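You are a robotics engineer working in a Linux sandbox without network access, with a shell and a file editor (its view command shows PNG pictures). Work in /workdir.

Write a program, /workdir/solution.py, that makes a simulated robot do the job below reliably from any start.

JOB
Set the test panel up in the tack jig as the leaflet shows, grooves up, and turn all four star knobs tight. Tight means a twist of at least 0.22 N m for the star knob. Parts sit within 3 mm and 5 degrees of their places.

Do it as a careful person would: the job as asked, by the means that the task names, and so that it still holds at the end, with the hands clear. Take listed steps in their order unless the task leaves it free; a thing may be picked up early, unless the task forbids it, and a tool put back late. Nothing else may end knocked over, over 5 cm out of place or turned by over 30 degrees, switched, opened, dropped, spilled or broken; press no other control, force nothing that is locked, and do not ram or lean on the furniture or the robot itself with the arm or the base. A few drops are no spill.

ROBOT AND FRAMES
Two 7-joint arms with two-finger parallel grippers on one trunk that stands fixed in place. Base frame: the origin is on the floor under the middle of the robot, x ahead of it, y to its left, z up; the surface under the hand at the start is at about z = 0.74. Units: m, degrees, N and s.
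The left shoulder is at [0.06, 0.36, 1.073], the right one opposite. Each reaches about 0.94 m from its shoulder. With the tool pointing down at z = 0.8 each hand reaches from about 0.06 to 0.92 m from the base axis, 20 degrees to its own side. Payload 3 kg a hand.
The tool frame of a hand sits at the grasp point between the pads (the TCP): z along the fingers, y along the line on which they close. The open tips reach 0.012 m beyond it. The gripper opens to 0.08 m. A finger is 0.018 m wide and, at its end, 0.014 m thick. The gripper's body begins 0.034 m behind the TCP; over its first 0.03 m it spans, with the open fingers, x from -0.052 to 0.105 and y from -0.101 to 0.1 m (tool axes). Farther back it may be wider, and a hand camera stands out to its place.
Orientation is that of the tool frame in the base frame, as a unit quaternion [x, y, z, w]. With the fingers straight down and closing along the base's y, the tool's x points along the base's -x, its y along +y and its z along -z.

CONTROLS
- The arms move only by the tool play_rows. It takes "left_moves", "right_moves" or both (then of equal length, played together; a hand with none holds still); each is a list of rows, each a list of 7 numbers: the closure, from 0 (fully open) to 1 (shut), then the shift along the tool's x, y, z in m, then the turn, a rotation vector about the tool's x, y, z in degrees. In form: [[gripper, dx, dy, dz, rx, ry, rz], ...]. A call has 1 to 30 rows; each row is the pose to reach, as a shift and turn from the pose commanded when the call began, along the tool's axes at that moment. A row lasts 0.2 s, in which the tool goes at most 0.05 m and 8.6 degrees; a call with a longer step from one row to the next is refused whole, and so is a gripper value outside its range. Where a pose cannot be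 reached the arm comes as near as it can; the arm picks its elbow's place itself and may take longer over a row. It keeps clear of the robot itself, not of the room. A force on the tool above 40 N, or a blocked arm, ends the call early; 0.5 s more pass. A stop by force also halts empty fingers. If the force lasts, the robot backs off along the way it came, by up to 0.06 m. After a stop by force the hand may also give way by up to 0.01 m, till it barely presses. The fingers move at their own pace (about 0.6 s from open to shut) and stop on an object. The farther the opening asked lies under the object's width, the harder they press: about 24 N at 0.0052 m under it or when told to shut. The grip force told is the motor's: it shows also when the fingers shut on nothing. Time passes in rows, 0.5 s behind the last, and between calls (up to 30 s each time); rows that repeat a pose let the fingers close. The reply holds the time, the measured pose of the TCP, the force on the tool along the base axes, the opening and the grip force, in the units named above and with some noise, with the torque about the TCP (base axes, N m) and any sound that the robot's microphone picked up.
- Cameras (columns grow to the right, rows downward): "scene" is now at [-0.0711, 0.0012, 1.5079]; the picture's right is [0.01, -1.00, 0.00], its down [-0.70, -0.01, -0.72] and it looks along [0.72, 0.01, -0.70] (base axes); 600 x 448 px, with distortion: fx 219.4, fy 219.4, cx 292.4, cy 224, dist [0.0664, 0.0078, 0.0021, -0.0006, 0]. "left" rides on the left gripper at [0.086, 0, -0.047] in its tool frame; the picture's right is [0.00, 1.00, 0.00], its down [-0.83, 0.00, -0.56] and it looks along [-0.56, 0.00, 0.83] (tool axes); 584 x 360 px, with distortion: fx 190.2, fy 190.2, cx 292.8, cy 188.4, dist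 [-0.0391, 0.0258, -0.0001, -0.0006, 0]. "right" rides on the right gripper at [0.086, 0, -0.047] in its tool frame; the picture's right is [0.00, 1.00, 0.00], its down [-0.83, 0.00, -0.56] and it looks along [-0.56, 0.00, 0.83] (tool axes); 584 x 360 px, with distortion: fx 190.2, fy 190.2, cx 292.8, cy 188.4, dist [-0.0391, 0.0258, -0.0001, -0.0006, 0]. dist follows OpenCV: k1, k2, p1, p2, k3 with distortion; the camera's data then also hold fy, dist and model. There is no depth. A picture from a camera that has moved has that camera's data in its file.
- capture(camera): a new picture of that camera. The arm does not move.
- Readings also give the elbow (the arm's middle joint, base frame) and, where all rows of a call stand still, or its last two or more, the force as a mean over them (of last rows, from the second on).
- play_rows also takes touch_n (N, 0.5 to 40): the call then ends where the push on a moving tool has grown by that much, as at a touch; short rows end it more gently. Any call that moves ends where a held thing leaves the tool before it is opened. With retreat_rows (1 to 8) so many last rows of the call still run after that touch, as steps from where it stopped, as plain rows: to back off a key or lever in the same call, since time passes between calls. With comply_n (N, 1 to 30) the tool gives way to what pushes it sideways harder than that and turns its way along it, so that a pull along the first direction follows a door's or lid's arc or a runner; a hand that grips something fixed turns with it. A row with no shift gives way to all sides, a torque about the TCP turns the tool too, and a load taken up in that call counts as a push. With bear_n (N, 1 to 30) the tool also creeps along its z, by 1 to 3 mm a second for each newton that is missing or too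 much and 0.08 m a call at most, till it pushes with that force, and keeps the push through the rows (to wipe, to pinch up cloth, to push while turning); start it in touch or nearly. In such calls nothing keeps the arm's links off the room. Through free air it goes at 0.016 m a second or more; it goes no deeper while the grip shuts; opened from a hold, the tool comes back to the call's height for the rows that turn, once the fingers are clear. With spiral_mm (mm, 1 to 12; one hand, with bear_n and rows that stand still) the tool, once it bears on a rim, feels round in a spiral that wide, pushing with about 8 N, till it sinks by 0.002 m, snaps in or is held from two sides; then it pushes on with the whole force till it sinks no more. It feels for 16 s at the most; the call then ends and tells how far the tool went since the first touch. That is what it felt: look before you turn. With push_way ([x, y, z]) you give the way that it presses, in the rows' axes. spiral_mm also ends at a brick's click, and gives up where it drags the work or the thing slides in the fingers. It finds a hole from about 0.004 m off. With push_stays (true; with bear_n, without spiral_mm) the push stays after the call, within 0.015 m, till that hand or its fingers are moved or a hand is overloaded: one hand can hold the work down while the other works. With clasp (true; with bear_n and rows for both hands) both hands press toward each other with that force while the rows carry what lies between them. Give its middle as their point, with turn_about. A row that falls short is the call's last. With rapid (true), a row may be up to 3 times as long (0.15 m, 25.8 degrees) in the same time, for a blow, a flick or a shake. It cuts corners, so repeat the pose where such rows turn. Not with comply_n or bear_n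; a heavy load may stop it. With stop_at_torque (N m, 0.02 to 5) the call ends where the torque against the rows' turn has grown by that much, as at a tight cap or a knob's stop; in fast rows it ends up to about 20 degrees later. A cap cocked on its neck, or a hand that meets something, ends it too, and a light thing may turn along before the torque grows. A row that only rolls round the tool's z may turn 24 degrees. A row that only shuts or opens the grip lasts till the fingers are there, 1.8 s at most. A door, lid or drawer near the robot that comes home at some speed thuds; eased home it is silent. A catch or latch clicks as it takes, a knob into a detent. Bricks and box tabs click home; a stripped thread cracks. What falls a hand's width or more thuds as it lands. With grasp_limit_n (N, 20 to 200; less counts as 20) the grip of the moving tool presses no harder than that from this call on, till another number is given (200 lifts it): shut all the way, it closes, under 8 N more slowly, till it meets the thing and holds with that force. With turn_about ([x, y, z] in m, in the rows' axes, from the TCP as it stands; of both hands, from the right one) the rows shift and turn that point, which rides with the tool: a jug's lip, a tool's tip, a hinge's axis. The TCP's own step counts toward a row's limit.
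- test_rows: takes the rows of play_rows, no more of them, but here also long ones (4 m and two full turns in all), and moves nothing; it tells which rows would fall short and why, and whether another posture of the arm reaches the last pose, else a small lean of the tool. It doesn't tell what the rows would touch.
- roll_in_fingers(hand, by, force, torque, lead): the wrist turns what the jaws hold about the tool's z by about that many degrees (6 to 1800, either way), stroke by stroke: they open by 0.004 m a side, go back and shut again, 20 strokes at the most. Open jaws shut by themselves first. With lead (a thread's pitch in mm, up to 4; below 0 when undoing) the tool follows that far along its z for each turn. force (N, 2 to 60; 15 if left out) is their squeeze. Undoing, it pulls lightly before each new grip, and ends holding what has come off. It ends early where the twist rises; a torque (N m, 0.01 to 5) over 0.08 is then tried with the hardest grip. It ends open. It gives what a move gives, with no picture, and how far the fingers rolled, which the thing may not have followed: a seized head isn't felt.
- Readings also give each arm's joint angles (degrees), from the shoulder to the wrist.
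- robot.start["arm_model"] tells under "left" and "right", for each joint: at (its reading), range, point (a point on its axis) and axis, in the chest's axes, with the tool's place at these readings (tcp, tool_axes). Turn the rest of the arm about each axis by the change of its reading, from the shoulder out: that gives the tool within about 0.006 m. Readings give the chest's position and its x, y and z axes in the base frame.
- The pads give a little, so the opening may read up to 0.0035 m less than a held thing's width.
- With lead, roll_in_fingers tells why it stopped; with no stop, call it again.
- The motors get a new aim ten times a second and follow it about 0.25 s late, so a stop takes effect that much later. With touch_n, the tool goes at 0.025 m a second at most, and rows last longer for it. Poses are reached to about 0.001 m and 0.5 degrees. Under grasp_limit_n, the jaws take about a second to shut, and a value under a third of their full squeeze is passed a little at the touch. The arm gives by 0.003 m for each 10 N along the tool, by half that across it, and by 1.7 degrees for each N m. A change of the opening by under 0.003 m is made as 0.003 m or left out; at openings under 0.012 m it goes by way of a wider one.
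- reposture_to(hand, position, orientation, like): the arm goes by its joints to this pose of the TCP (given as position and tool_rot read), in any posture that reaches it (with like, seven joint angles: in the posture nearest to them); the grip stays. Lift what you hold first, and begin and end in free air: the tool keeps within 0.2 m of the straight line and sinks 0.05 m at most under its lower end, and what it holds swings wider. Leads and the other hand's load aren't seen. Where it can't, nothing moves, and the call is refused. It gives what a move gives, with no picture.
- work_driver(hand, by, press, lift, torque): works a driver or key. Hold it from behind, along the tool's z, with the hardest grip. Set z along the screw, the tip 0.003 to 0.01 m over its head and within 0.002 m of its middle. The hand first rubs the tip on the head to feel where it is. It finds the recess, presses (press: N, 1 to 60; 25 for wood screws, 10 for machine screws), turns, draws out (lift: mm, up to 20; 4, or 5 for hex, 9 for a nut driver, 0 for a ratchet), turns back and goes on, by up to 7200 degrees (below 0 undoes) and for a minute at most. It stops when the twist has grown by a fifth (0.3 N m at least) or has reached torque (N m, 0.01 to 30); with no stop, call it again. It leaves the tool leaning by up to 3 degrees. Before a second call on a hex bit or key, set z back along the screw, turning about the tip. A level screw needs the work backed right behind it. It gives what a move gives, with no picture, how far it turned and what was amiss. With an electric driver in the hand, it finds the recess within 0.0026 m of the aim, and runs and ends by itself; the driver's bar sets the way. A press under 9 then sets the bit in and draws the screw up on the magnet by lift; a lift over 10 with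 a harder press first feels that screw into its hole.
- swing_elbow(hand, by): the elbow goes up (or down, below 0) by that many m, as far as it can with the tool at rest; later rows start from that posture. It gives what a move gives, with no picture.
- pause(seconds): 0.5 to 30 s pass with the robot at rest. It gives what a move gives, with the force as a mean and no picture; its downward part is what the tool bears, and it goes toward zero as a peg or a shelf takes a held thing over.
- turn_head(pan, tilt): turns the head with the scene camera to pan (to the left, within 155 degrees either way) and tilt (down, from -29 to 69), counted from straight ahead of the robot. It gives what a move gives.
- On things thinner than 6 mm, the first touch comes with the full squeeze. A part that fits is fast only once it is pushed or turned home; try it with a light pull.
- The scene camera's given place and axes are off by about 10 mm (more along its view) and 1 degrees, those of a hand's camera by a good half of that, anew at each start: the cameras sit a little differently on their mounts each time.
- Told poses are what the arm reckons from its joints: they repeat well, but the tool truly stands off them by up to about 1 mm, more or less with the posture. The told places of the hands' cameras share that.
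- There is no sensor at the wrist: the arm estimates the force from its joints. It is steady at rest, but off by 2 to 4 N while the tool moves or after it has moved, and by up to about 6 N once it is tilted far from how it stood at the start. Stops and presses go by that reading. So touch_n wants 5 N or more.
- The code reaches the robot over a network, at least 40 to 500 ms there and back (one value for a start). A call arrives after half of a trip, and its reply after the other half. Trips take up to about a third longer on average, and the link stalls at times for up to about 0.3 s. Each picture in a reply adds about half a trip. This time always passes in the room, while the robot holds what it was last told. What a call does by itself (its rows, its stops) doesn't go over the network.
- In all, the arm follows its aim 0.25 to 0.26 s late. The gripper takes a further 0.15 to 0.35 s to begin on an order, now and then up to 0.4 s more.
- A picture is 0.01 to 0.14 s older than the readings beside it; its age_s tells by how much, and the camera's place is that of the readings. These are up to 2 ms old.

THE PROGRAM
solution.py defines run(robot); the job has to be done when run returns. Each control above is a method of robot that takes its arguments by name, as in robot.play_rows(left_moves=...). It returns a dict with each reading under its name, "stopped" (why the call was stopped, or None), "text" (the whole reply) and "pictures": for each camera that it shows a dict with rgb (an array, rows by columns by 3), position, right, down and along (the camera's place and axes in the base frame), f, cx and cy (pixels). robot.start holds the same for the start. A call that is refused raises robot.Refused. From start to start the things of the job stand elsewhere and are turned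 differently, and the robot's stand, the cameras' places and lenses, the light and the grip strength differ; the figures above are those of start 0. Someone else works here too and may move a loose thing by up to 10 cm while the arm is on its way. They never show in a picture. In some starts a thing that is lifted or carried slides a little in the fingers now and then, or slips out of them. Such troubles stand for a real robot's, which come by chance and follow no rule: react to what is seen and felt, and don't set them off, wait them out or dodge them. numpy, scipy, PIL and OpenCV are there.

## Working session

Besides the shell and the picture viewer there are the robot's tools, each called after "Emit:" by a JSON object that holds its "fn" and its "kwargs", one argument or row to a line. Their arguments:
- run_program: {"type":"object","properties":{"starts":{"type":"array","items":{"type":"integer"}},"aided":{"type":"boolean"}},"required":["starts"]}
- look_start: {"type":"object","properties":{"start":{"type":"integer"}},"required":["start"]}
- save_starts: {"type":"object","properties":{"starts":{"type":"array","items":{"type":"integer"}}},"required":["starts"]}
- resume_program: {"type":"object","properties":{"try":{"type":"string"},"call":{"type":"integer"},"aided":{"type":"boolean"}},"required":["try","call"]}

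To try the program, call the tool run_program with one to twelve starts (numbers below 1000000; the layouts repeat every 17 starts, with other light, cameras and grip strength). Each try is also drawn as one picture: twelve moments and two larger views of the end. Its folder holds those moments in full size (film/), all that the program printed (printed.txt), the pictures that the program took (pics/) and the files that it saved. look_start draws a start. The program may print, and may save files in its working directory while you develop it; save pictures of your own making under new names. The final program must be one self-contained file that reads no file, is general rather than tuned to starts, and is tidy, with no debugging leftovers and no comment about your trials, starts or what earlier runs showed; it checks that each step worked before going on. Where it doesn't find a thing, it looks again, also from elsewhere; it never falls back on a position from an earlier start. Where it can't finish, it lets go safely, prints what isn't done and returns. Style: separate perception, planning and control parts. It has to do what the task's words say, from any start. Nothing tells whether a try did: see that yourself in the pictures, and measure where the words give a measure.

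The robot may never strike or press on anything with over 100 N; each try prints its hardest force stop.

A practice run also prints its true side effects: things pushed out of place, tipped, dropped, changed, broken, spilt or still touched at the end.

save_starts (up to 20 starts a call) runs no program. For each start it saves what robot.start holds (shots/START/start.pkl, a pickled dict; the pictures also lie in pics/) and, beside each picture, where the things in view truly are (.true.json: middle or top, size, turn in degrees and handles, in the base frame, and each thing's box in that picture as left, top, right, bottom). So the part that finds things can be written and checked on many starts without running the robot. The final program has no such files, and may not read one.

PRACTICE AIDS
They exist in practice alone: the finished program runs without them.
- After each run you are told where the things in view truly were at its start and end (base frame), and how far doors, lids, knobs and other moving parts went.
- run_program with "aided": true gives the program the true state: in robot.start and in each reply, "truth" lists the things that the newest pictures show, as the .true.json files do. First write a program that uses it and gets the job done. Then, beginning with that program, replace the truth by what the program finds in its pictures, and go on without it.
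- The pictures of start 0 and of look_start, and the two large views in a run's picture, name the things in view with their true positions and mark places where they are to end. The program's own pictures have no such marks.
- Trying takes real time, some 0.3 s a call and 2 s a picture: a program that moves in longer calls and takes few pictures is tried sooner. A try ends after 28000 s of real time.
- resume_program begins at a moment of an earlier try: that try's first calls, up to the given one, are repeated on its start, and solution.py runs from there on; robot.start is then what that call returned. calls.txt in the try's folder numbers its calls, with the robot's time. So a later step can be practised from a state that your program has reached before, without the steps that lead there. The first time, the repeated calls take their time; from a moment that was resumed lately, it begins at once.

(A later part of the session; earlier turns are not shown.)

View /workdir/v/m1.png

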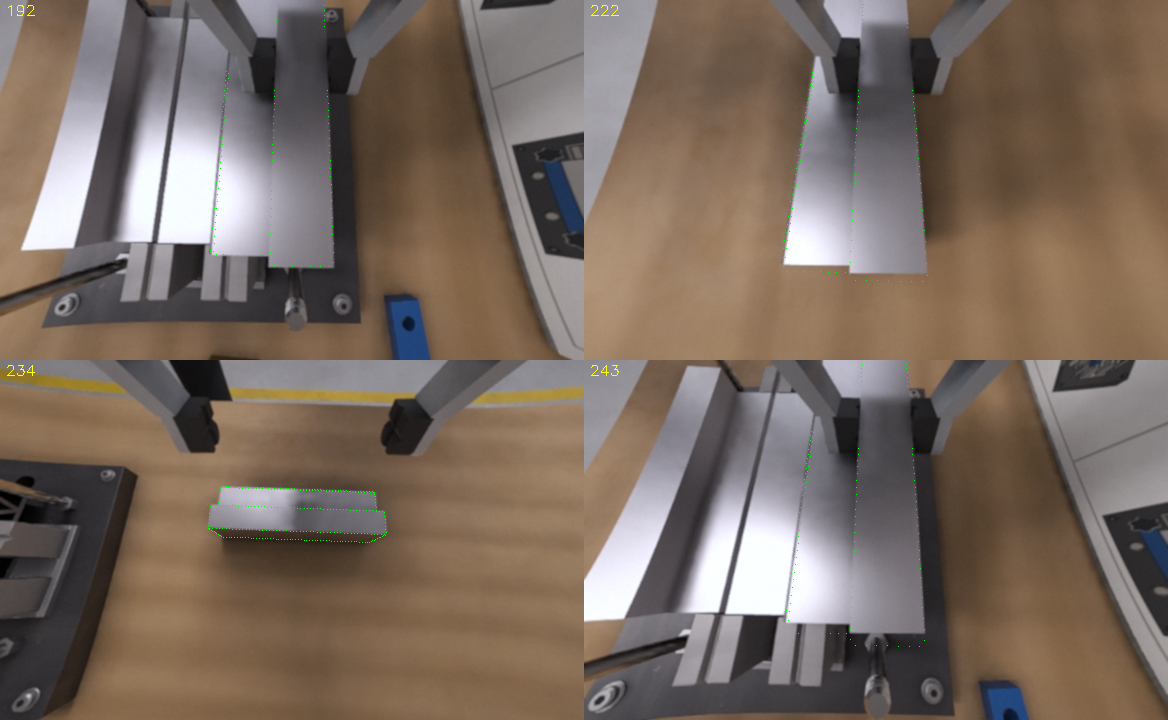

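View /workdir/v/m2.png

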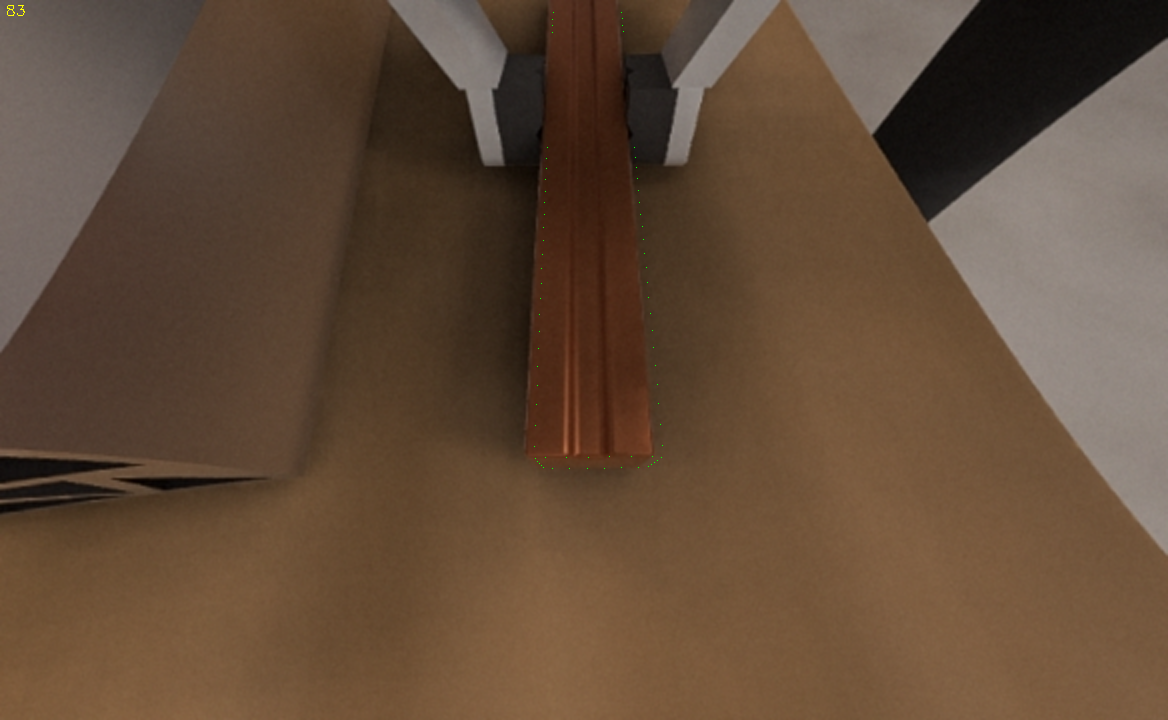

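```bash
cd /workdir/dev; wc -l hdr.py src/*.py x_dev.py build.py; cat hdr.py src/10_geometry.py src/20_models.py
```

```text
    11 hdr.py
   254 src/10_geometry.py
   144 src/20_models.py
   203 src/30_edges.py
   266 src/40_finding.py
   294 src/45_search.py
    90 src/50_reach.py
   227 src/52_plan.py
   283 src/54_bench.py
   177 src/60_arm.py
   156 src/65_scout.py
   341 src/70_work.py
    98 x_dev.py
     7 build.py
  2551 total
import itertools
from collections import Counter
from contextlib import contextmanager, suppress
from dataclasses import dataclass
from functools import cached_property, lru_cache

import cv2
import numpy as np
from scipy.ndimage import minimum_filter1d
from scipy.spatial import ConvexHull
from scipy.spatial.transform import Rotation
# ======================================================================
# Geometry: poses, cameras and solid models
# ======================================================================

UP = np.array([0.0, 0.0, 1.0])


def unit(v):
    v = np.asarray(v, float)
    return v / np.maximum(np.linalg.norm(v, axis=-1, keepdims=True), 1e-12)


def spread_on_sphere(count):
    z, angle = np.linspace(-1, 1, 2 * count + 1)[1::2], np.arange(count) * np.pi * (3 - 5 ** 0.5)
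    return np.column_stack([np.sqrt(1 - z * z) * np.cos(angle), np.sqrt(1 - z * z) * np.sin(angle), z])


BEARINGS = spread_on_sphere(300)


def turn(axis, degrees):
    return Rotation.from_rotvec(unit(axis) * np.radians(degrees)).as_matrix()


def wrap(degrees, period=360.0):
    return (degrees + period / 2) % period - period / 2


class Pose:
    """A rigid placement: rotation matrix R and position p."""

    def __init__(self, p=(0, 0, 0), R=None):
        self.p = np.array(p, float)
        self.R = np.eye(3) if R is None else np.array(R, float)

    @staticmethod
    def flat(x, y, z, yaw=0.0):
        return Pose((x, y, z), turn(UP, yaw))

    @staticmethod
    def twist(v):
        return Pose(v[:3], Rotation.from_rotvec(v[3:]).as_matrix())

    def __matmul__(self, other):
        return Pose(self.p + self.R @ other.p, self.R @ other.R)

    def __call__(self, points):
        return np.asarray(points, float) @ self.R.T + self.p

    def inv(self):
        return Pose(-self.R.T @ self.p, self.R.T)

    def shifted(self, by):
        return Pose(self.p + by, self.R)

    def raised(self, by):
        return Pose(self.p + UP * by, self.R)

    def turned(self, axis, degrees, about=None):
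        about = self.p if about is None else np.asarray(about, float)
        R = turn(axis, degrees)
        return Pose(about + R @ (self.p - about), R @ self.R)

    def angle_to(self, other):
        return float(np.degrees(Rotation.from_matrix(self.R.T @ other.R).magnitude()))

    def toward(self, other, share):
        rotvec = Rotation.from_matrix(self.R.T @ other.R).as_rotvec() * share
        return Pose(self.p + (other.p - self.p) * share, self.R @ Rotation.from_rotvec(rotvec).as_matrix())

    @property
    def yaw(self):
        return float(np.degrees(np.arctan2(self.R[1, 0] - self.R[0, 1], self.R[0, 0] + self.R[1, 1])))

    @property
    def tilt(self):
        return float(np.degrees(np.arccos(np.clip(self.R[2, 2], -1, 1))))


class Lens:
    """Pinhole projection with OpenCV's distortion, in the camera's own axes."""

    def __init__(self, picture):
        self.f = np.array([picture["f"], picture.get("fy", picture["f"])], float)
        self.c = np.array([picture["cx"], picture["cy"]], float)
        self.dist = np.array(picture.get("dist", np.zeros(5)), float)

    def project(self, q):
        depth = np.maximum(q[..., 2], 1e-3)
        x, y = np.clip(q[..., 0] / depth, -3, 3), np.clip(q[..., 1] / depth, -3, 3)
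        k1, k2, p1, p2, k3 = self.dist
        r2 = x * x + y * y
        radial = 1 + r2 * (k1 + r2 * (k2 + r2 * k3))
        u = x * radial + 2 * p1 * x * y + p2 * (r2 + 2 * x * x)
        v = y * radial + p1 * (r2 + 2 * y * y) + 2 * p2 * x * y
        return np.stack([u, v], -1) * self.f + self.c

    def rays(self, pixels):
        K = np.array([[self.f[0], 0, self.c[0]], [0, self.f[1], self.c[1]], [0, 0, 1]])
        stop = (cv2.TERM_CRITERIA_COUNT | cv2.TERM_CRITERIA_EPS, 30, 1e-6)
        xy = cv2.undistortPointsIter(np.asarray(pixels, float).reshape(-1, 1, 2), K, self.dist, None, None, stop)
        return np.column_stack([xy.reshape(-1, 2), np.ones(len(xy))])


class Convex:
    """A convex solid: its corners, face planes (n.x + d <= 0 inside) and edges."""

    def __init__(self, corners, tag=""):
        self.corners = np.array(corners, float)
        self.tag = tag
        hull = ConvexHull(self.corners)
        planes, face_of = [], []
        for plane in hull.equations:
            same = [i for i, known in enumerate(planes) if known[:3] @ plane[:3] > 1 - 1e-8]
            if not same:
                planes.append(plane)
            face_of.append(same[0] if same else len(planes) - 1)
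        self.planes = np.array(planes)
        self.edges = []
        for a, (simplex, neighbours) in enumerate(zip(hull.simplices, hull.neighbors)):
            for k, b in enumerate(neighbours):
                if a < b and face_of[a] != face_of[b]:
                    self.edges.append((*np.delete(simplex, k), face_of[a], face_of[b]))
        self.centre = (self.corners.min(0) + self.corners.max(0)) / 2
        self.extent = np.ptp(self.corners, axis=0) / 2
        self.radius = np.linalg.norm(self.corners - self.centre, axis=1).max()

    def distance(self, points):
        """Signed distance to the nearest face plane: below zero inside."""
        return (points @ self.planes[:, :3].T + self.planes[:, 3]).max(-1)

    def entry(self, eye, ways, grow=0.0):
        """Where the rays eye + t * way enter the solid; inf for those that miss it."""
        start = self.planes[:, :3] @ eye + self.planes[:, 3] - grow
        slope = ways @ self.planes[:, :3].T
        slope[np.abs(slope) < 1e-12] = 1e-12
        t = -start / slope
        first = np.where(slope < 0, t, -np.inf).max(1)
        last = np.where(slope > 0, t, np.inf).min(1)
        return np.where((first < last) & (last > 0), first, np.inf)


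def box(x, y, z, tag=""):
    return Convex([(a, b, c) for a in x for b in y for c in z], tag)


def extrusion(profile, half_length, tag=""):
    """A convex x-z profile drawn out along y."""
    return Convex([(x, y, z) for x, z in profile for y in (-half_length, half_length)], tag)


def lathe(rings, at=(0, 0), sides=20, tag=""):
    """A convex body of revolution about a vertical axis, from (radius, z) rings."""
    angles = np.arange(sides) * 2 * np.pi / sides
    return Convex([(at[0] + r * np.cos(a), at[1] + r * np.sin(a), z) for r, z in rings for a in angles], tag)


class Model:
    """A union of convex solids, with points sampled on the edges that a camera can see."""

    def __init__(self, solids, holes=(), spacing=0.003):
        self.solids, self.spacing = solids, spacing
        self.corners = np.vstack([s.corners for s in solids])
        self.radius = np.linalg.norm(self.corners, axis=1).max()
        rows = []
        for index, solid in enumerate(solids):
            for i, j, fa, fb in solid.edges:
                a, b = solid.corners[i], solid.corners[j]
                na, nb = solid.planes[fa, :3], solid.planes[fb, :3]
                if na[2] < nb[2]:
                    na, nb = nb, na
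                count = max(1, int(np.linalg.norm(b - a) / spacing))
                for t in (np.arange(count) + 0.5) / count:
                    rows.append((*(a + (b - a) * t), *unit(b - a), *na, *nb, index))
        rows = np.array(rows)
        rows = rows[~self._at_joint(rows)]
        for x, y, z, radius, facing in holes:
            for a in np.arange(16) * np.pi / 8:
                out = np.array([np.cos(a), np.sin(a), 0])
                rows = np.vstack([rows, (*((x, y, z) + radius * out), *np.cross(UP, out), *(UP * facing), *-out, -1)])
        self.points, self.tangents = rows[:, 0:3], rows[:, 3:6]
        self.upper, self.lower = rows[:, 6:9], rows[:, 9:12]
        self.tags = np.array([solids[int(i)].tag if i >= 0 else "hole" for i in rows[:, 12]])
        self.sharp = (self.upper * self.lower).sum(1) < np.cos(np.radians(32))

    def _at_joint(self, rows):
        """Edge points where one solid merely meets another."""
        points, na, nb = rows[:, 0:3], rows[:, 6:9], rows[:, 9:12]
        joint = np.zeros(len(rows), bool)
        for index, solid in enumerate(self.solids):
            for out, along in ((na, nb), (nb, na)):
                inward = unit(along - out * (along * out).sum(1, keepdims=True))
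                joint |= (solid.distance(points + 1e-4 * (out - inward)) < 0) & (rows[:, 12] != index)
        return joint

    @cached_property
    def skin(self):
        """Points and outward normals spread over the outer faces."""
        rows = []
        for solid in self.solids:
            for plane in solid.planes:
                normal = plane[:3]
                a = unit(np.cross(normal, UP if abs(normal[2]) < 0.9 else (0, 1, 0)))
                axes = np.array([a, np.cross(normal, a)])
                flat = solid.corners[np.abs(solid.corners @ normal + plane[3]) < 1e-7] @ axes.T
                low, size = flat.min(0), np.ptp(flat, axis=0)
                steps = [low[k] + size[k] * (np.arange(n) + 0.5) / n for k, n in enumerate(np.ceil(size / 0.004))]
                points = np.stack(np.meshgrid(*steps), -1).reshape(-1, 2) @ axes - normal * plane[3]
                points = points[(solid.distance(points) < 1e-7) & (self.distance(points + 1e-4 * normal) > 0)]
                rows.append(np.hstack([points, np.tile(normal, (len(points), 1))]))
        rows = np.vstack(rows)
        return rows[:, :3], rows[:, 3:]

    @cached_property
    def cloud(self):
        return np.vstack([self.skin[0], self.corners, self.points[self.sharp]])

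    def distance(self, points):
        return np.min([s.distance(points) for s in self.solids], axis=0)

    def ranges(self, pose, eye, ways, grow=0.0):
        """How far these rays from the eye go till they meet the model; inf for those that miss it."""
        eye, ways = pose.inv()(eye), ways @ pose.R
        reach = np.full(len(ways), np.inf)
        in_line = np.flatnonzero(eye @ eye - (ways @ eye) ** 2 < (self.radius + 2 * abs(grow)) ** 2)
        ways = ways[in_line]
        for solid in self.solids if len(in_line) else ():
            offset = solid.centre - eye
            near = offset @ offset - (ways @ offset) ** 2 < (solid.radius + 2 * abs(grow)) ** 2
            if near.any():
                reach[in_line[near]] = np.minimum(reach[in_line[near]], solid.entry(eye, ways[near], grow))
        return reach

    def hides(self, pose, eye, points, grow=0.0):
        """Which of the points lie behind this model, seen from the eye."""
        return self.ranges(pose, eye, unit(points - eye), grow) < np.linalg.norm(points - eye, axis=1) - 0.0006

    @cached_property
    def aspects(self):
        """For each of the BEARINGS: an even sample of the edge points seen from there, and the length that each stands for."""
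        samples, lengths = [], []
        for bearing in BEARINGS:
            upper, lower = self.upper @ bearing, self.lower @ bearing
            index = np.flatnonzero((upper * lower < 0) | (self.sharp & (np.minimum(upper, lower) > 0.1)))
            index = index[~self.hides(Pose(), bearing * 10, self.points[index])]
            samples.append(np.random.default_rng(0).permutation(np.resize(np.random.default_rng(1).permutation(index), 160)))
            lengths.append(len(index) * self.spacing)
        return np.array(samples), np.array(lengths)

    @cached_property
    def skin_aspects(self):
        """For each of the BEARINGS: which points of the skin are seen from there."""
        points, normals = self.skin
        return np.array([(normals @ bearing > 0.2) & ~self.hides(Pose(), bearing * 10, points) for bearing in BEARINGS])
# ======================================================================
# What the things are like
# ======================================================================
# The jig's frame lies in the middle of the plate's top, x across the planks and y along them.
# A part's frame lies in the middle of its foot, with the axes it has in the jig.

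MM = 0.001
SIGNS = (-1, 1)
PLATE_THICKNESS = 0.020
STUD_X, STUD_Y, STUD_TOP = 0.0615, 0.100, 0.075
HOLE_X, HOLE_Y = 0.0845, 0.050
RACK_FLOOR = 0.004


def mm(*values):
    return np.array(values, float) * MM


def jig_model():
    solids = [box(mm(-110, 110), mm(-140, 140), (-PLATE_THICKNESS, 0), "plate")]
    holes = []
    for a in SIGNS:
        solids.append(box(a * mm(58, 70), mm(-75, 75), mm(0, 15), "rail"))
        solids.append(box(mm(-40.5, 40.5), a * mm(111.5, 116.5), mm(0, 5), "frame"))
        solids.append(box(mm(-40.5, 40.5), a * mm(75.5, 80.5), mm(0, 5), "frame"))
        solids.append(box(mm(-8.5, 8.5), a * mm(80.5, 111.5), mm(0, 5), "frame"))
        for b in SIGNS:
            solids.append(box(b * mm(35.5, 40.5), a * mm(80.5, 111.5), mm(0, 5), "frame"))
            solids.append(box(b * mm(36.5, 40.5), a * mm(50, 75.5), mm(0, 5), "frame"))
            solids.append(box(b * mm(13.5, 17.5), a * mm(50, 75.5), mm(0, 5), "frame"))
            stud = [(0.004, 0), (0.004, STUD_TOP - MM), (0.003, STUD_TOP)]
            solids.append(lathe(stud, (b * STUD_X, a * STUD_Y), 12, "stud"))
            holes.append((b * HOLE_X, a * HOLE_Y, 0, 0.008, 1))
    return Model(solids, holes)


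def backing_model():
    return Model([box(mm(-9, 9), mm(-75, 75), mm(0, 15))])


def tab_model():
    halves = [extrusion(mm((0, 0), (s * 13, 0), (s * 13, 37), (s * 2.5, 37), (0, 34.5)), 0.015) for s in SIGNS]
    return Model(halves, spacing=0.002)


def middle_model():
    deck = mm((-22, 11), (22, 11), (22, 20), (20, 22), (-20, 22), (-22, 20))
    return Model([box(mm(-27, 27), mm(-80, 80), mm(0, 11)), extrusion(deck, 0.080)])


def sill_model():
    deck = mm((-25, 11), (25, 11), (25, 22), (-23, 22), (-25, 20))
    return Model([box(mm(-20, 25), mm(-80, 80), mm(0, 11)), extrusion(deck, 0.080),
                  box(mm(3, 25), mm(-80, 80), mm(22, 38))])


def pin_model():
    return Model([lathe(mm((6.5, 0), (7.5, 1), (7.5, 16))), lathe(mm((11, 16), (11, 48.8), (8.8, 51)))], spacing=0.002)


def clamp_model():
    holes = [(0, s * STUD_Y, z, 0.0047, facing) for s in SIGNS for z, facing in ((0.012, 1), (0, -1))]
    return Model([box(mm(-11, 11), mm(-115, 115), mm(0, 12))], holes)


def knob_model():
    lobe = mm((0, 0), (12.6, -7.25), (18.6, -3.0), (20, -1.2), (20, 1.2), (18.6, 3.0), (12.6, 7.25))
    corners = np.array([(x * k, y * k, z) for x, y in lobe for k, z in ((1, 0.012), (1, 0.0248), (0.94, 0.026))])
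    lobes = [Convex(corners @ turn(UP, angle).T) for angle in range(0, 360, 60)]
    return Model(lobes + [lathe(mm((9, 0), (9, 12)), tag="hub")], spacing=0.002)


def rack_model():
    return Model([box(mm(-20, 20), mm(-100, 100), mm(0, 20))])


@lru_cache(maxsize=None)
def gripper_model(opening, whole=True):
    """The hand in its tool frame, at this opening; whole, it includes its camera and the wrist."""
    half = opening / 2
    solids = [Convex([mm(s * x, t * 103, z) for s in SIGNS for t in SIGNS for x, z in ((20, -34), (30, -100))], "body"),
              box(mm(-53, -28), mm(-16, 16), mm(-80, -44), "body")]
    if whole:
        housing = ((74, -57), (94, -46), (108, -66), (88, -80))
        solids.append(Convex([mm(x, t * 15, z) for t in SIGNS for x, z in housing], "body"))
        solids.append(lathe(mm((48, -100), (80, -200)), sides=8, tag="body"))
    for s in SIGNS:
        solids.append(box(mm(-9, 9), (s * half, s * (half + 0.0145)), mm(-7, 12), "finger"))
        shank = ((5, -5), (14.5, -5), (27, -22), (27, -34), (8, -34))
        solids.append(Convex([(x, s * (half + y * MM), z * MM) for x in mm(-10.5, 10.5) for y, z in shank], "finger"))
    return Model(solids, spacing=0.004)


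@dataclass(eq=False)
class Kind:
    """A sort of part: its shape and colour, and the turn about its z that leaves it looking the same."""
    name: str
    model: Model
    colour: str
    period: float

    @cached_property
    def height(self):
        return self.model.corners[:, 2].max()

    @cached_property
    def half(self):
        return self.model.corners[:, :2].max(0)

    @cached_property
    def middle(self):
        return np.array([0, 0, self.height / 2])

    @cached_property
    def is_long(self):
        return self.model.corners[:, 1].max() > 0.05

    @cached_property
    def symmetries(self):
        return [Pose.flat(0, 0, 0, angle) for angle in np.arange(0, 360, self.period)]

    @cached_property
    def rests(self):
        """The poses in which the part lies still on a level top at z = 0, with its middle over the origin."""
        poses, centroid = [], self.model.skin[0].mean(0)
        for axis in {"run-off tab": "xy", "stop pin": "x", "star knob": "x"}.get(self.name, "y"):
            turns = Rotation.from_euler(axis, np.arange(360)[:, None], degrees=True).as_matrix()
            heights = -((self.model.corners - centroid) @ turns[:, 2].T).min(0)
            for angle in np.flatnonzero(heights == minimum_filter1d(heights, 25, mode="wrap")):
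                pose = Pose(UP * heights[angle] - turns[angle] @ centroid, turns[angle])
                if not any((pose @ s).R[2] @ other.R[2] > 0.99 for other in poses for s in self.symmetries):
                    poses.append(pose)
        return poses


JIG = Kind("jig", jig_model(), "dark", 180)
BACKING = Kind("backing bar", backing_model(), "copper", 180)
TAB = Kind("run-off tab", tab_model(), "metal", 180)
MIDDLE = Kind("middle plank", middle_model(), "metal", 180)
SILL = Kind("sill plank", sill_model(), "metal", 360)
PIN = Kind("stop pin", pin_model(), "metal", 18)
CLAMP = Kind("clamp bar", clamp_model(), "blue", 180)
KNOB = Kind("star knob", knob_model(), "black", 60)
RACK = Kind("pin rack", rack_model(), "yellow", 180)
```

```bash
cd /workdir/dev; cat src/50_reach.py src/52_plan.py
```

```text
# ======================================================================
# Planning: what an arm can reach
# ======================================================================

MAX_OPENING = 0.08
POINTING_DOWN = np.diag([-1.0, 1.0, -1.0])


def reading_pose(reply, side):
    return Pose(reply[side + "_position"], Rotation.from_quat(reply[side + "_tool_rot"]).as_matrix())


def hand_pose(position, yaw=0.0, lean=0.0):
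    """The tool pointing down, turned about the vertical, then leant about its closing line toward its camera."""
    return Pose(position, turn(UP, yaw) @ turn((0, 1, 0), -lean) @ POINTING_DOWN)


class Reach:
    """The limits of one arm: how far its wrist gets from its shoulder, and how far its hand turns."""

    ARM_LENGTH, LEAST_SPARE = 0.7194, 0.006
    WRIST_BEHIND_TOOL, WRIST_OFF_AXIS = 0.207, 0.088
    ROLL_RANGE = (-200.0, 114.0)

    def __init__(self, start, side):
        self.shoulder = np.array(start["chest position"]) + start["arm_model"][side]["point"][0]
        self.sign = 1 if side == "left" else -1
        self.failed = []

    def wrist(self, pose):
        """From the shoulder to the middle of the wrist."""
        axis = pose.R[:, 2]
        offset = pose.p - self.WRIST_BEHIND_TOOL * axis - self.shoulder
        return offset - self.WRIST_OFF_AXIS * unit(offset - axis * (offset @ axis))

    def spare(self, pose):
        """Metres by which the arm is short of its full stretch."""
        return self.ARM_LENGTH - float(np.linalg.norm(self.wrist(pose)))

    def roll(self, pose):
        """About what the last joint reads at this pose, with the elbow up."""
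        x, y, _ = (unit(self.wrist(pose)) - 0.5 * UP) @ pose.R
        centre = np.mean(self.ROLL_RANGE)
        return centre + wrap(-self.sign * np.degrees(np.arctan2(y, -x)) - centre)

    def split(self, pose):
        """The tool's orientation as a swing away from straight down and a yaw within the wrist's range."""
        axis = np.cross(-UP, pose.R[:, 2])
        swing = unit(axis) * np.arctan2(np.linalg.norm(axis), -pose.R[2, 2])
        yaw = Pose(R=Rotation.from_rotvec(-swing).as_matrix() @ pose.R @ POINTING_DOWN).yaw
        x, y, _ = self.wrist(pose)
        about = self.sign * self.roll(pose) + np.degrees(np.arctan2(y, x))
        return swing, about + wrap(yaw - about)

    def allows(self, pose):
        return self.spare(pose) > self.LEAST_SPARE and self.ROLL_RANGE[0] < self.roll(pose) < self.ROLL_RANGE[1]

    def effort(self, pose):
        """A cost for standing at this pose: near the stretch, near the wrist's stop, or where a move has failed."""
        roll = self.roll(pose) - np.mean(self.ROLL_RANGE)
        failures = sum(np.linalg.norm(pose.p - other.p) < 0.02 and pose.angle_to(other) < 5 for other in self.failed)
        return ramp(self.spare(pose), 0.035, 0.006) ** 2 + 0.3 * (roll / 150) ** 4 + failures

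    def drawn_in(self, pose, spare):
        """The pose, moved level toward the shoulder till the arm has this much to spare."""
        way = unit((self.shoulder - pose.p) * (1, 1, 0))
        for _ in range(4):
            pose = pose.shifted(way * max(spare - self.spare(pose), 0))
        return pose

    def bearing(self, point):
        return float(np.degrees(np.arctan2(*(point - self.shoulder)[1::-1])))

    def blend(self, start, goal, shares):
        """Poses at these shares of the straight way, with the hand turning the way its wrist allows."""
        (swing_a, yaw_a), (swing_b, yaw_b) = self.split(start), self.split(goal)
        return [Pose(start.p + (goal.p - start.p) * t,
                     Rotation.from_rotvec(swing_a + (swing_b - swing_a) * t).as_matrix()
                     @ turn(UP, yaw_a + (yaw_b - yaw_a) * t) @ POINTING_DOWN) for t in shares]

    def turning(self, start, goal):
        (swing_a, yaw_a), (swing_b, yaw_b) = self.split(start), self.split(goal)
        return abs(yaw_b - yaw_a) + np.degrees(np.linalg.norm(swing_b - swing_a))

    def between(self, start, goal, step=0.04):
        """The rows of the straight way, easing in and out."""
        length = max(np.linalg.norm(goal.p - start.p) / step, self.turning(start, goal) / 7.5)
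        count = int(np.ceil(length)) + 2 if length > 1 else 1
        pace = np.minimum(np.minimum(np.arange(1, count + 1), np.arange(count, 0, -1)) / 3, 1)
        return self.blend(start, goal, np.cumsum(pace) / pace.sum())
# ======================================================================
# Planning: the leaflet's steps, grips and clear ways
# ======================================================================

@dataclass(eq=False)
class Slot:
    """A part's place in the jig. It first meets the jig or its neighbours `entry` metres above that place."""
    kind: Kind
    place: Pose
    entry: float
    where: str

    def __str__(self):
        return f"the {self.where}{self.kind.name}"


def leaflet():
    """The slots in the order of the leaflet's steps; within a step, those that the right arm can't reach come first."""
    depths, ends = {1: "far ", -1: "near "}, {1: "left ", -1: "right "}
    corners = [(a, b, depths[a] + ends[b]) for b in (1, -1) for a in (1, -1)]
    return [
        *(Slot(BACKING, Pose((a * 0.027, 0, 0)), 0.005, depths[a]) for a in (1, -1)),
        *(Slot(TAB, Pose((a * 0.022, b * 0.096, 0)), 0.005, where) for a, b, where in corners),
        Slot(MIDDLE, Pose((0, 0, 0.015)), 0.022, ""),
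        *(Slot(SILL, Pose.flat(a * 0.0475, 0, 0.015, 90 - 90 * a), 0.022, depths[a]) for a in (-1, 1)),
        *(Slot(PIN, Pose((a * HOLE_X, b * HOLE_Y, -0.016)), 0.016, where) for a, b, where in corners),
        *(Slot(CLAMP, Pose((a * STUD_X, 0, 0.053)), 0.022, depths[a]) for a in (1, -1)),
        *(Slot(KNOB, Pose((a * STUD_X, b * STUD_Y, 0.065)), 0.010, where) for a, b, where in corners),
    ]


@dataclass(eq=False)
class Grip:
    """A way to hold a part: the tool's pose in the part's frame, and the width between the pads."""
    tool: Pose
    width: float
    cost: float


def grip_at(kind, x, y, tip, top, yaw, lean, width, cost):
    """Pads closing along `yaw` on faces that end at height `top`, with their lowest corner at height `tip`."""
    sin, cos = np.sin(np.radians(lean)), np.cos(np.radians(lean))
    height = tip + 0.012 * cos + 0.009 * abs(sin)
    patch = np.stack(np.meshgrid(np.linspace(-0.009, 0.009, 19), [0], np.linspace(-0.007, 0.012, 20)), -1).reshape(-1, 3)
    patch = hand_pose((0, 0, height), yaw, lean)(patch)
    centre = patch[patch[:, 2] < top].mean(0)
    tool = hand_pose((x - centre[0], y - centre[1], height), yaw, lean)
    part = tool.inv()(kind.model.cloud)
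    gap = min(solid.distance(part).min() for solid in gripper_model(round(width, 3)).solids if solid.tag == "body")
    return Grip(tool, width, cost) if gap > 0.003 else None


@lru_cache(maxsize=None)
def grips(kind):
    """The grips worth trying on this kind of part. A lean below zero lifts the camera, which shows the work best."""
    if kind.is_long:
        x, tip, top, width = {BACKING: (0, 2.5, 15, 18), MIDDLE: (0, 2.5, 11, 54), SILL: (14, 24, 38, 22), CLAMP: (0, 2, 12, 22)}[kind]
        best = -22 if kind is CLAMP else -10
        rows = [(x, y, tip, top, yaw, lean, width, (y / 15) ** 2 + ((lean - best) / 20) ** 2)
                for y in (0, -10, 10, -20, 20) for lean in (18, 10, 0, -10, -16, -22, -28, -34)
                for yaw in ((90, -90) if kind is SILL else (90,))]
    elif kind is TAB:
        rows = [(0, 0, tip, 37, yaw, lean, width, ((tip - 22) / 8) ** 2 + ((lean + 10) / 20) ** 2)
                for tip in (19, 22, 25, 28) for lean in (20, 10, 0, -10, -20) for yaw, width in ((0, 30), (90, 26))]
    elif kind is PIN:
        rows = [(x, 0, tip, 49, 0, lean, 22, ((tip - 35) / 5) ** 2 + ((lean + 10) / 25) ** 2 + (x / 3) ** 2)
                for tip in (35, 38, 41, 43, 45) for lean in (12, 0, -8, -14, -20, -24) for x in ((0, -1.5, -3) if lean < -10 else (0,))]
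    else:
        rows = [(0, 0, 13, 26, 0, lean, 34, (lean / 15) ** 2) for lean in (0, -8, -14, -20, 8, 14)]
    made = [grip_at(kind, *mm(x, y, tip, top), yaw, lean, width * MM, cost) for x, y, tip, top, yaw, lean, width, cost in rows]
    return [grip for grip in made if grip]


@lru_cache(maxsize=None)
def pinches(kind):
    """Grips from all round, for a part that may lie any way. Each closes along one of the part's axes, through a point."""
    X, Y, Z = 0, 1, 2
    lines = {TAB: [(X, 26, (0, y, z)) for y in (0, 4) for z in (18, 25, 11)] + [(Y, 30, (x, 0, z)) for x in (0, 4) for z in (18, 25, 11)]
             + [(Z, 37, (0, 0, 18.5))],
             PIN: [(X, 22, (0, 0, z)) for z in (32, 24, 40)] + [(Z, 51, (0, 0, 25.5))],
             KNOB: [(axis, width, (0, 0, z)) for axis, width in ((Y, 34), (X, 40)) for z in (18, 22)]
             + [(X, 18, (0, 0, 3)), (Z, 26, (0, 0, 13))],
             BACKING: [(axis, width, (0, y, 7.5)) for axis, width in ((X, 18), (Z, 15)) for y in (0, -20, 20)],
             CLAMP: [(axis, width, (0, y, 6)) for axis, width in ((X, 22), (Z, 12)) for y in (0, -20, 20)],
             MIDDLE: [(axis, width, (x, y, z)) for axis, width, x, z in ((X, 54, 0, 6), (X, 44, 0, 18), (Z, 22, 12, 11)) for y in (0, -20, 20)],
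             SILL: [(axis, width, (x, y, z)) for y in (0, -20, 20) for axis, width, x, z
                    in ((X, 22, 14, 29), (X, 50, 0, 16), (Z, 38, 14, 19), (Z, 22, -12, 11))]}[kind]
    made = []
    for (axis, width, point), angle, depth, sign in itertools.product(lines, range(0, 360, 5), (2.5, 5.5, 8.5), SIGNS):
        across = sign * np.eye(3)[axis]
        ahead = turn(across, angle) @ np.roll(across, 1)
        tool = Pose(mm(*point) - depth * MM * ahead, np.column_stack([np.cross(across, ahead), across, ahead]))
        made.append(Grip(tool, width * MM, np.sum((tool((0, 0, 0.0025)) - kind.middle) ** 2) / 0.02 ** 2 + (depth - 2.5) / 8))
    return made


def slants(grip, poses, table_z):
    """The (pose, cost) options, best first, among these poses of a part at which this grip keeps the hand off the table."""
    options = []
    for pose in poses:
        across, ahead = pose.R[2] @ grip.tool.R[:, 1:]
        if ahead < -0.55 and abs(across) < 0.42:
            gap = (pose @ grip.tool)(gripper_model(round(grip.width + 0.012, 3)).corners)[:, 2].min() - table_z
            if gap > 0.0015:
                options.append((pose, 2 * (1 - ahead ** 2) + 20 * across ** 2 + ramp(gap, 0.005, 0.0015)))
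    return sorted(options, key=lambda option: option[1])


def releases(kind, rest):
    """The (poses, cost) from which a part settles into this rest: as it is or, if it is steady there, a little tipped."""
    steady = kind in (TAB, KNOB) or kind is PIN and 45 < rest.tilt < 135
    tipped = [rest.turned(axis, angle) for axis in np.eye(3)[:2] for angle in (-15, -10, 10, 15)] if steady else []
    tipped = [pose.raised(-pose(kind.model.corners)[:, 2].min()) for pose in tipped]
    return [([pose @ symmetry for pose in poses for symmetry in kind.symmetries], cost) for poses, cost in (([rest], 0), (tipped, 1))]


def resting_yaws(kind, lying):
    """The yaws at which to put a part down. On its side it is to lie crosswise, as the hand leans best to the left or right."""
    if kind.is_long:
        return 0, 180
    top = np.degrees(np.arctan2(lying.R[1, 2], lying.R[0, 2]))
    return np.array([60, 90, 120, -60, -90, -120]) - top if 30 < lying.tilt < 150 else np.arange(0, 360, 30)


@lru_cache(maxsize=None)
def presses(kind):
    """Ways to set both finger tips on the top of a long part, one behind the other along its length."""
    made = []
    for yaw, lean in itertools.product((0, 180), (0, -12, -24, -30, -35, -40, -44, 12, 24, 30, 34)):
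        tool = hand_pose((0, 0, 0), yaw, lean)
        corner = tool((0.009 * np.sign(lean), 0, 0.012))
        spot = np.array([0.014 if kind is SILL else 0.006 if kind is BACKING and lean else 0, 0, kind.height])
        made.append(Grip(tool.shifted(spot - corner), 0.06, (lean / 30) ** 2 + (lean > 0)))
    return sorted(made, key=lambda press: press.cost)


class Obstacles:
    """The surfaces of the things on the table, as points."""

    def __init__(self, things, table_z):
        self.table_z = table_z
        self.points = np.vstack([thing.pose(thing.kind.model.cloud) for thing in things])
        self.points = self.points[self.points[:, 2] > table_z + 0.001]

    def near(self, point, radius):
        return self.points[(np.abs(self.points[:, 0] - point[0]) < radius) & (np.abs(self.points[:, 1] - point[1]) < radius)]

    def clearance(self, tool, opening):
        """The least gap between the hand and the things; what lies lower than the finger tips doesn't count."""
        model, points = gripper_model(round(opening, 3)), self.near(tool((0, 0, -0.08)), 0.17)
        bottom = tool(model.corners)[:, 2].min()
        local = tool.inv()(points[points[:, 2] > bottom - 0.001])
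        gaps = [0.05]
        for solid in model.solids:
            close = local[(np.abs(local - solid.centre) < solid.extent + 0.012).all(1)]
            gaps.append(solid.distance(close).min(initial=0.05) - (0.001 if solid.tag == "body" else 0))
        return min(gaps) if bottom > self.table_z else -1.0

    @cached_property
    def relief(self):
        """The greatest height within about a centimetre, on a grid of 5 mm."""
        heights = np.full((300, 400), self.table_z, np.float32)
        np.maximum.at(heights, self.cell(self.points), self.points[:, 2])
        return cv2.dilate(heights, np.ones((5, 5)))

    @staticmethod
    def cell(points):
        return tuple(np.clip(((points[:, :2] + (0, 1)) / 0.005).astype(int), 0, (299, 399)).T)

    def route(self, reach, start, goal, body, margin, detours=()):
        """Waypoints of the lowest way, straight or by one of the detours, on which the body clears everything."""
        count = int(np.linalg.norm(goal.p - start.p) / 0.007 + reach.turning(start, goal) / 5) + 3
        shares = np.linspace(0, 1, count)
        straight = reach.blend(start, goal, shares)
        turned = np.array([body @ tool.R.T for tool in straight])
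        ways = []
        for via in [(start.p + goal.p) / 2, *detours]:
            first, second = (np.linalg.norm(via[:2] - end.p[:2]) + 1e-6 for end in (start, goal))
            bend = int(np.clip(round(count * first / (first + second)), 1, count - 2))
            spots = np.column_stack([np.interp(shares, shares[[0, bend, -1]], (start.p[k], via[k], goal.p[k])) for k in (0, 1)])
            below = self.relief[self.cell((turned[..., :2] + spots[:, None]).reshape(-1, 2))].reshape(count, -1)
            heights = np.maximum((below - turned[..., 2]).max(1) + margin, [tool.p[2] for tool in straight])
            corners = taut_string(shares, heights)
            heights = np.interp(shares, shares[corners], heights[corners])
            tools = [Pose((*spots[i], heights[i]), straight[i].R) for i in sorted({*corners, bend if ways else 0})]
            if not ways or all(reach.allows(tool) for tool in tools):
                fall = heights + turned[..., 2].min(1) - self.table_z
                ways.append((fall.mean() * (first + second + 0.1) + 0.1 * fall.max() + 0.01 * bool(ways) * (first + second), tools))
        return [reach.drawn_in(tool, reach.LEAST_SPARE - 0.001) for tool in min(ways, key=lambda way: way[0])[1]]


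def taut_string(xs, ys):
    """The indices of the points that a string drawn tight over all of them touches."""
    touched = []
    for i in range(len(xs)):
        while len(touched) > 1 and np.interp(xs[touched[-1]], (xs[touched[-2]], xs[i]), (ys[touched[-2]], ys[i])) > ys[touched[-1]] - 1e-6:
            touched.pop()
        touched.append(i)
    return touched


@dataclass(eq=False)
class Stand:
    """Where the tool stands to take or leave a part, and how wide it opens there."""
    part: Pose
    tool: Pose
    opening: float
    cost: float


def best_stand(reach, grip, options, obstacles, gaps, rise):
    """The cheapest of the (part pose, cost) options at which the arm can hold this grip, and also `rise` above it."""
    best, ranked = None, []
    for part, cost in options:
        tool = part @ grip.tool
        if reach.allows(tool) and reach.spare(tool.raised(rise)) > reach.LEAST_SPARE:
            ranked.append((cost + reach.effort(tool), part, tool))
    for cost, part, tool in sorted(ranked, key=lambda row: row[0]):
        for gap in gaps:
            least = cost + (gaps[0] - gap) * 100
            if best is None or least < best.cost:
                opening = min(grip.width + 2 * gap, MAX_OPENING)
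                clearance = obstacles.clearance(tool, opening)
                total = least + 2 * ramp(clearance, 0.006, 0.001) ** 2
                if clearance > 0.001 and (best is None or total < best.cost):
                    best = Stand(part, tool, opening, total)
    return best
```

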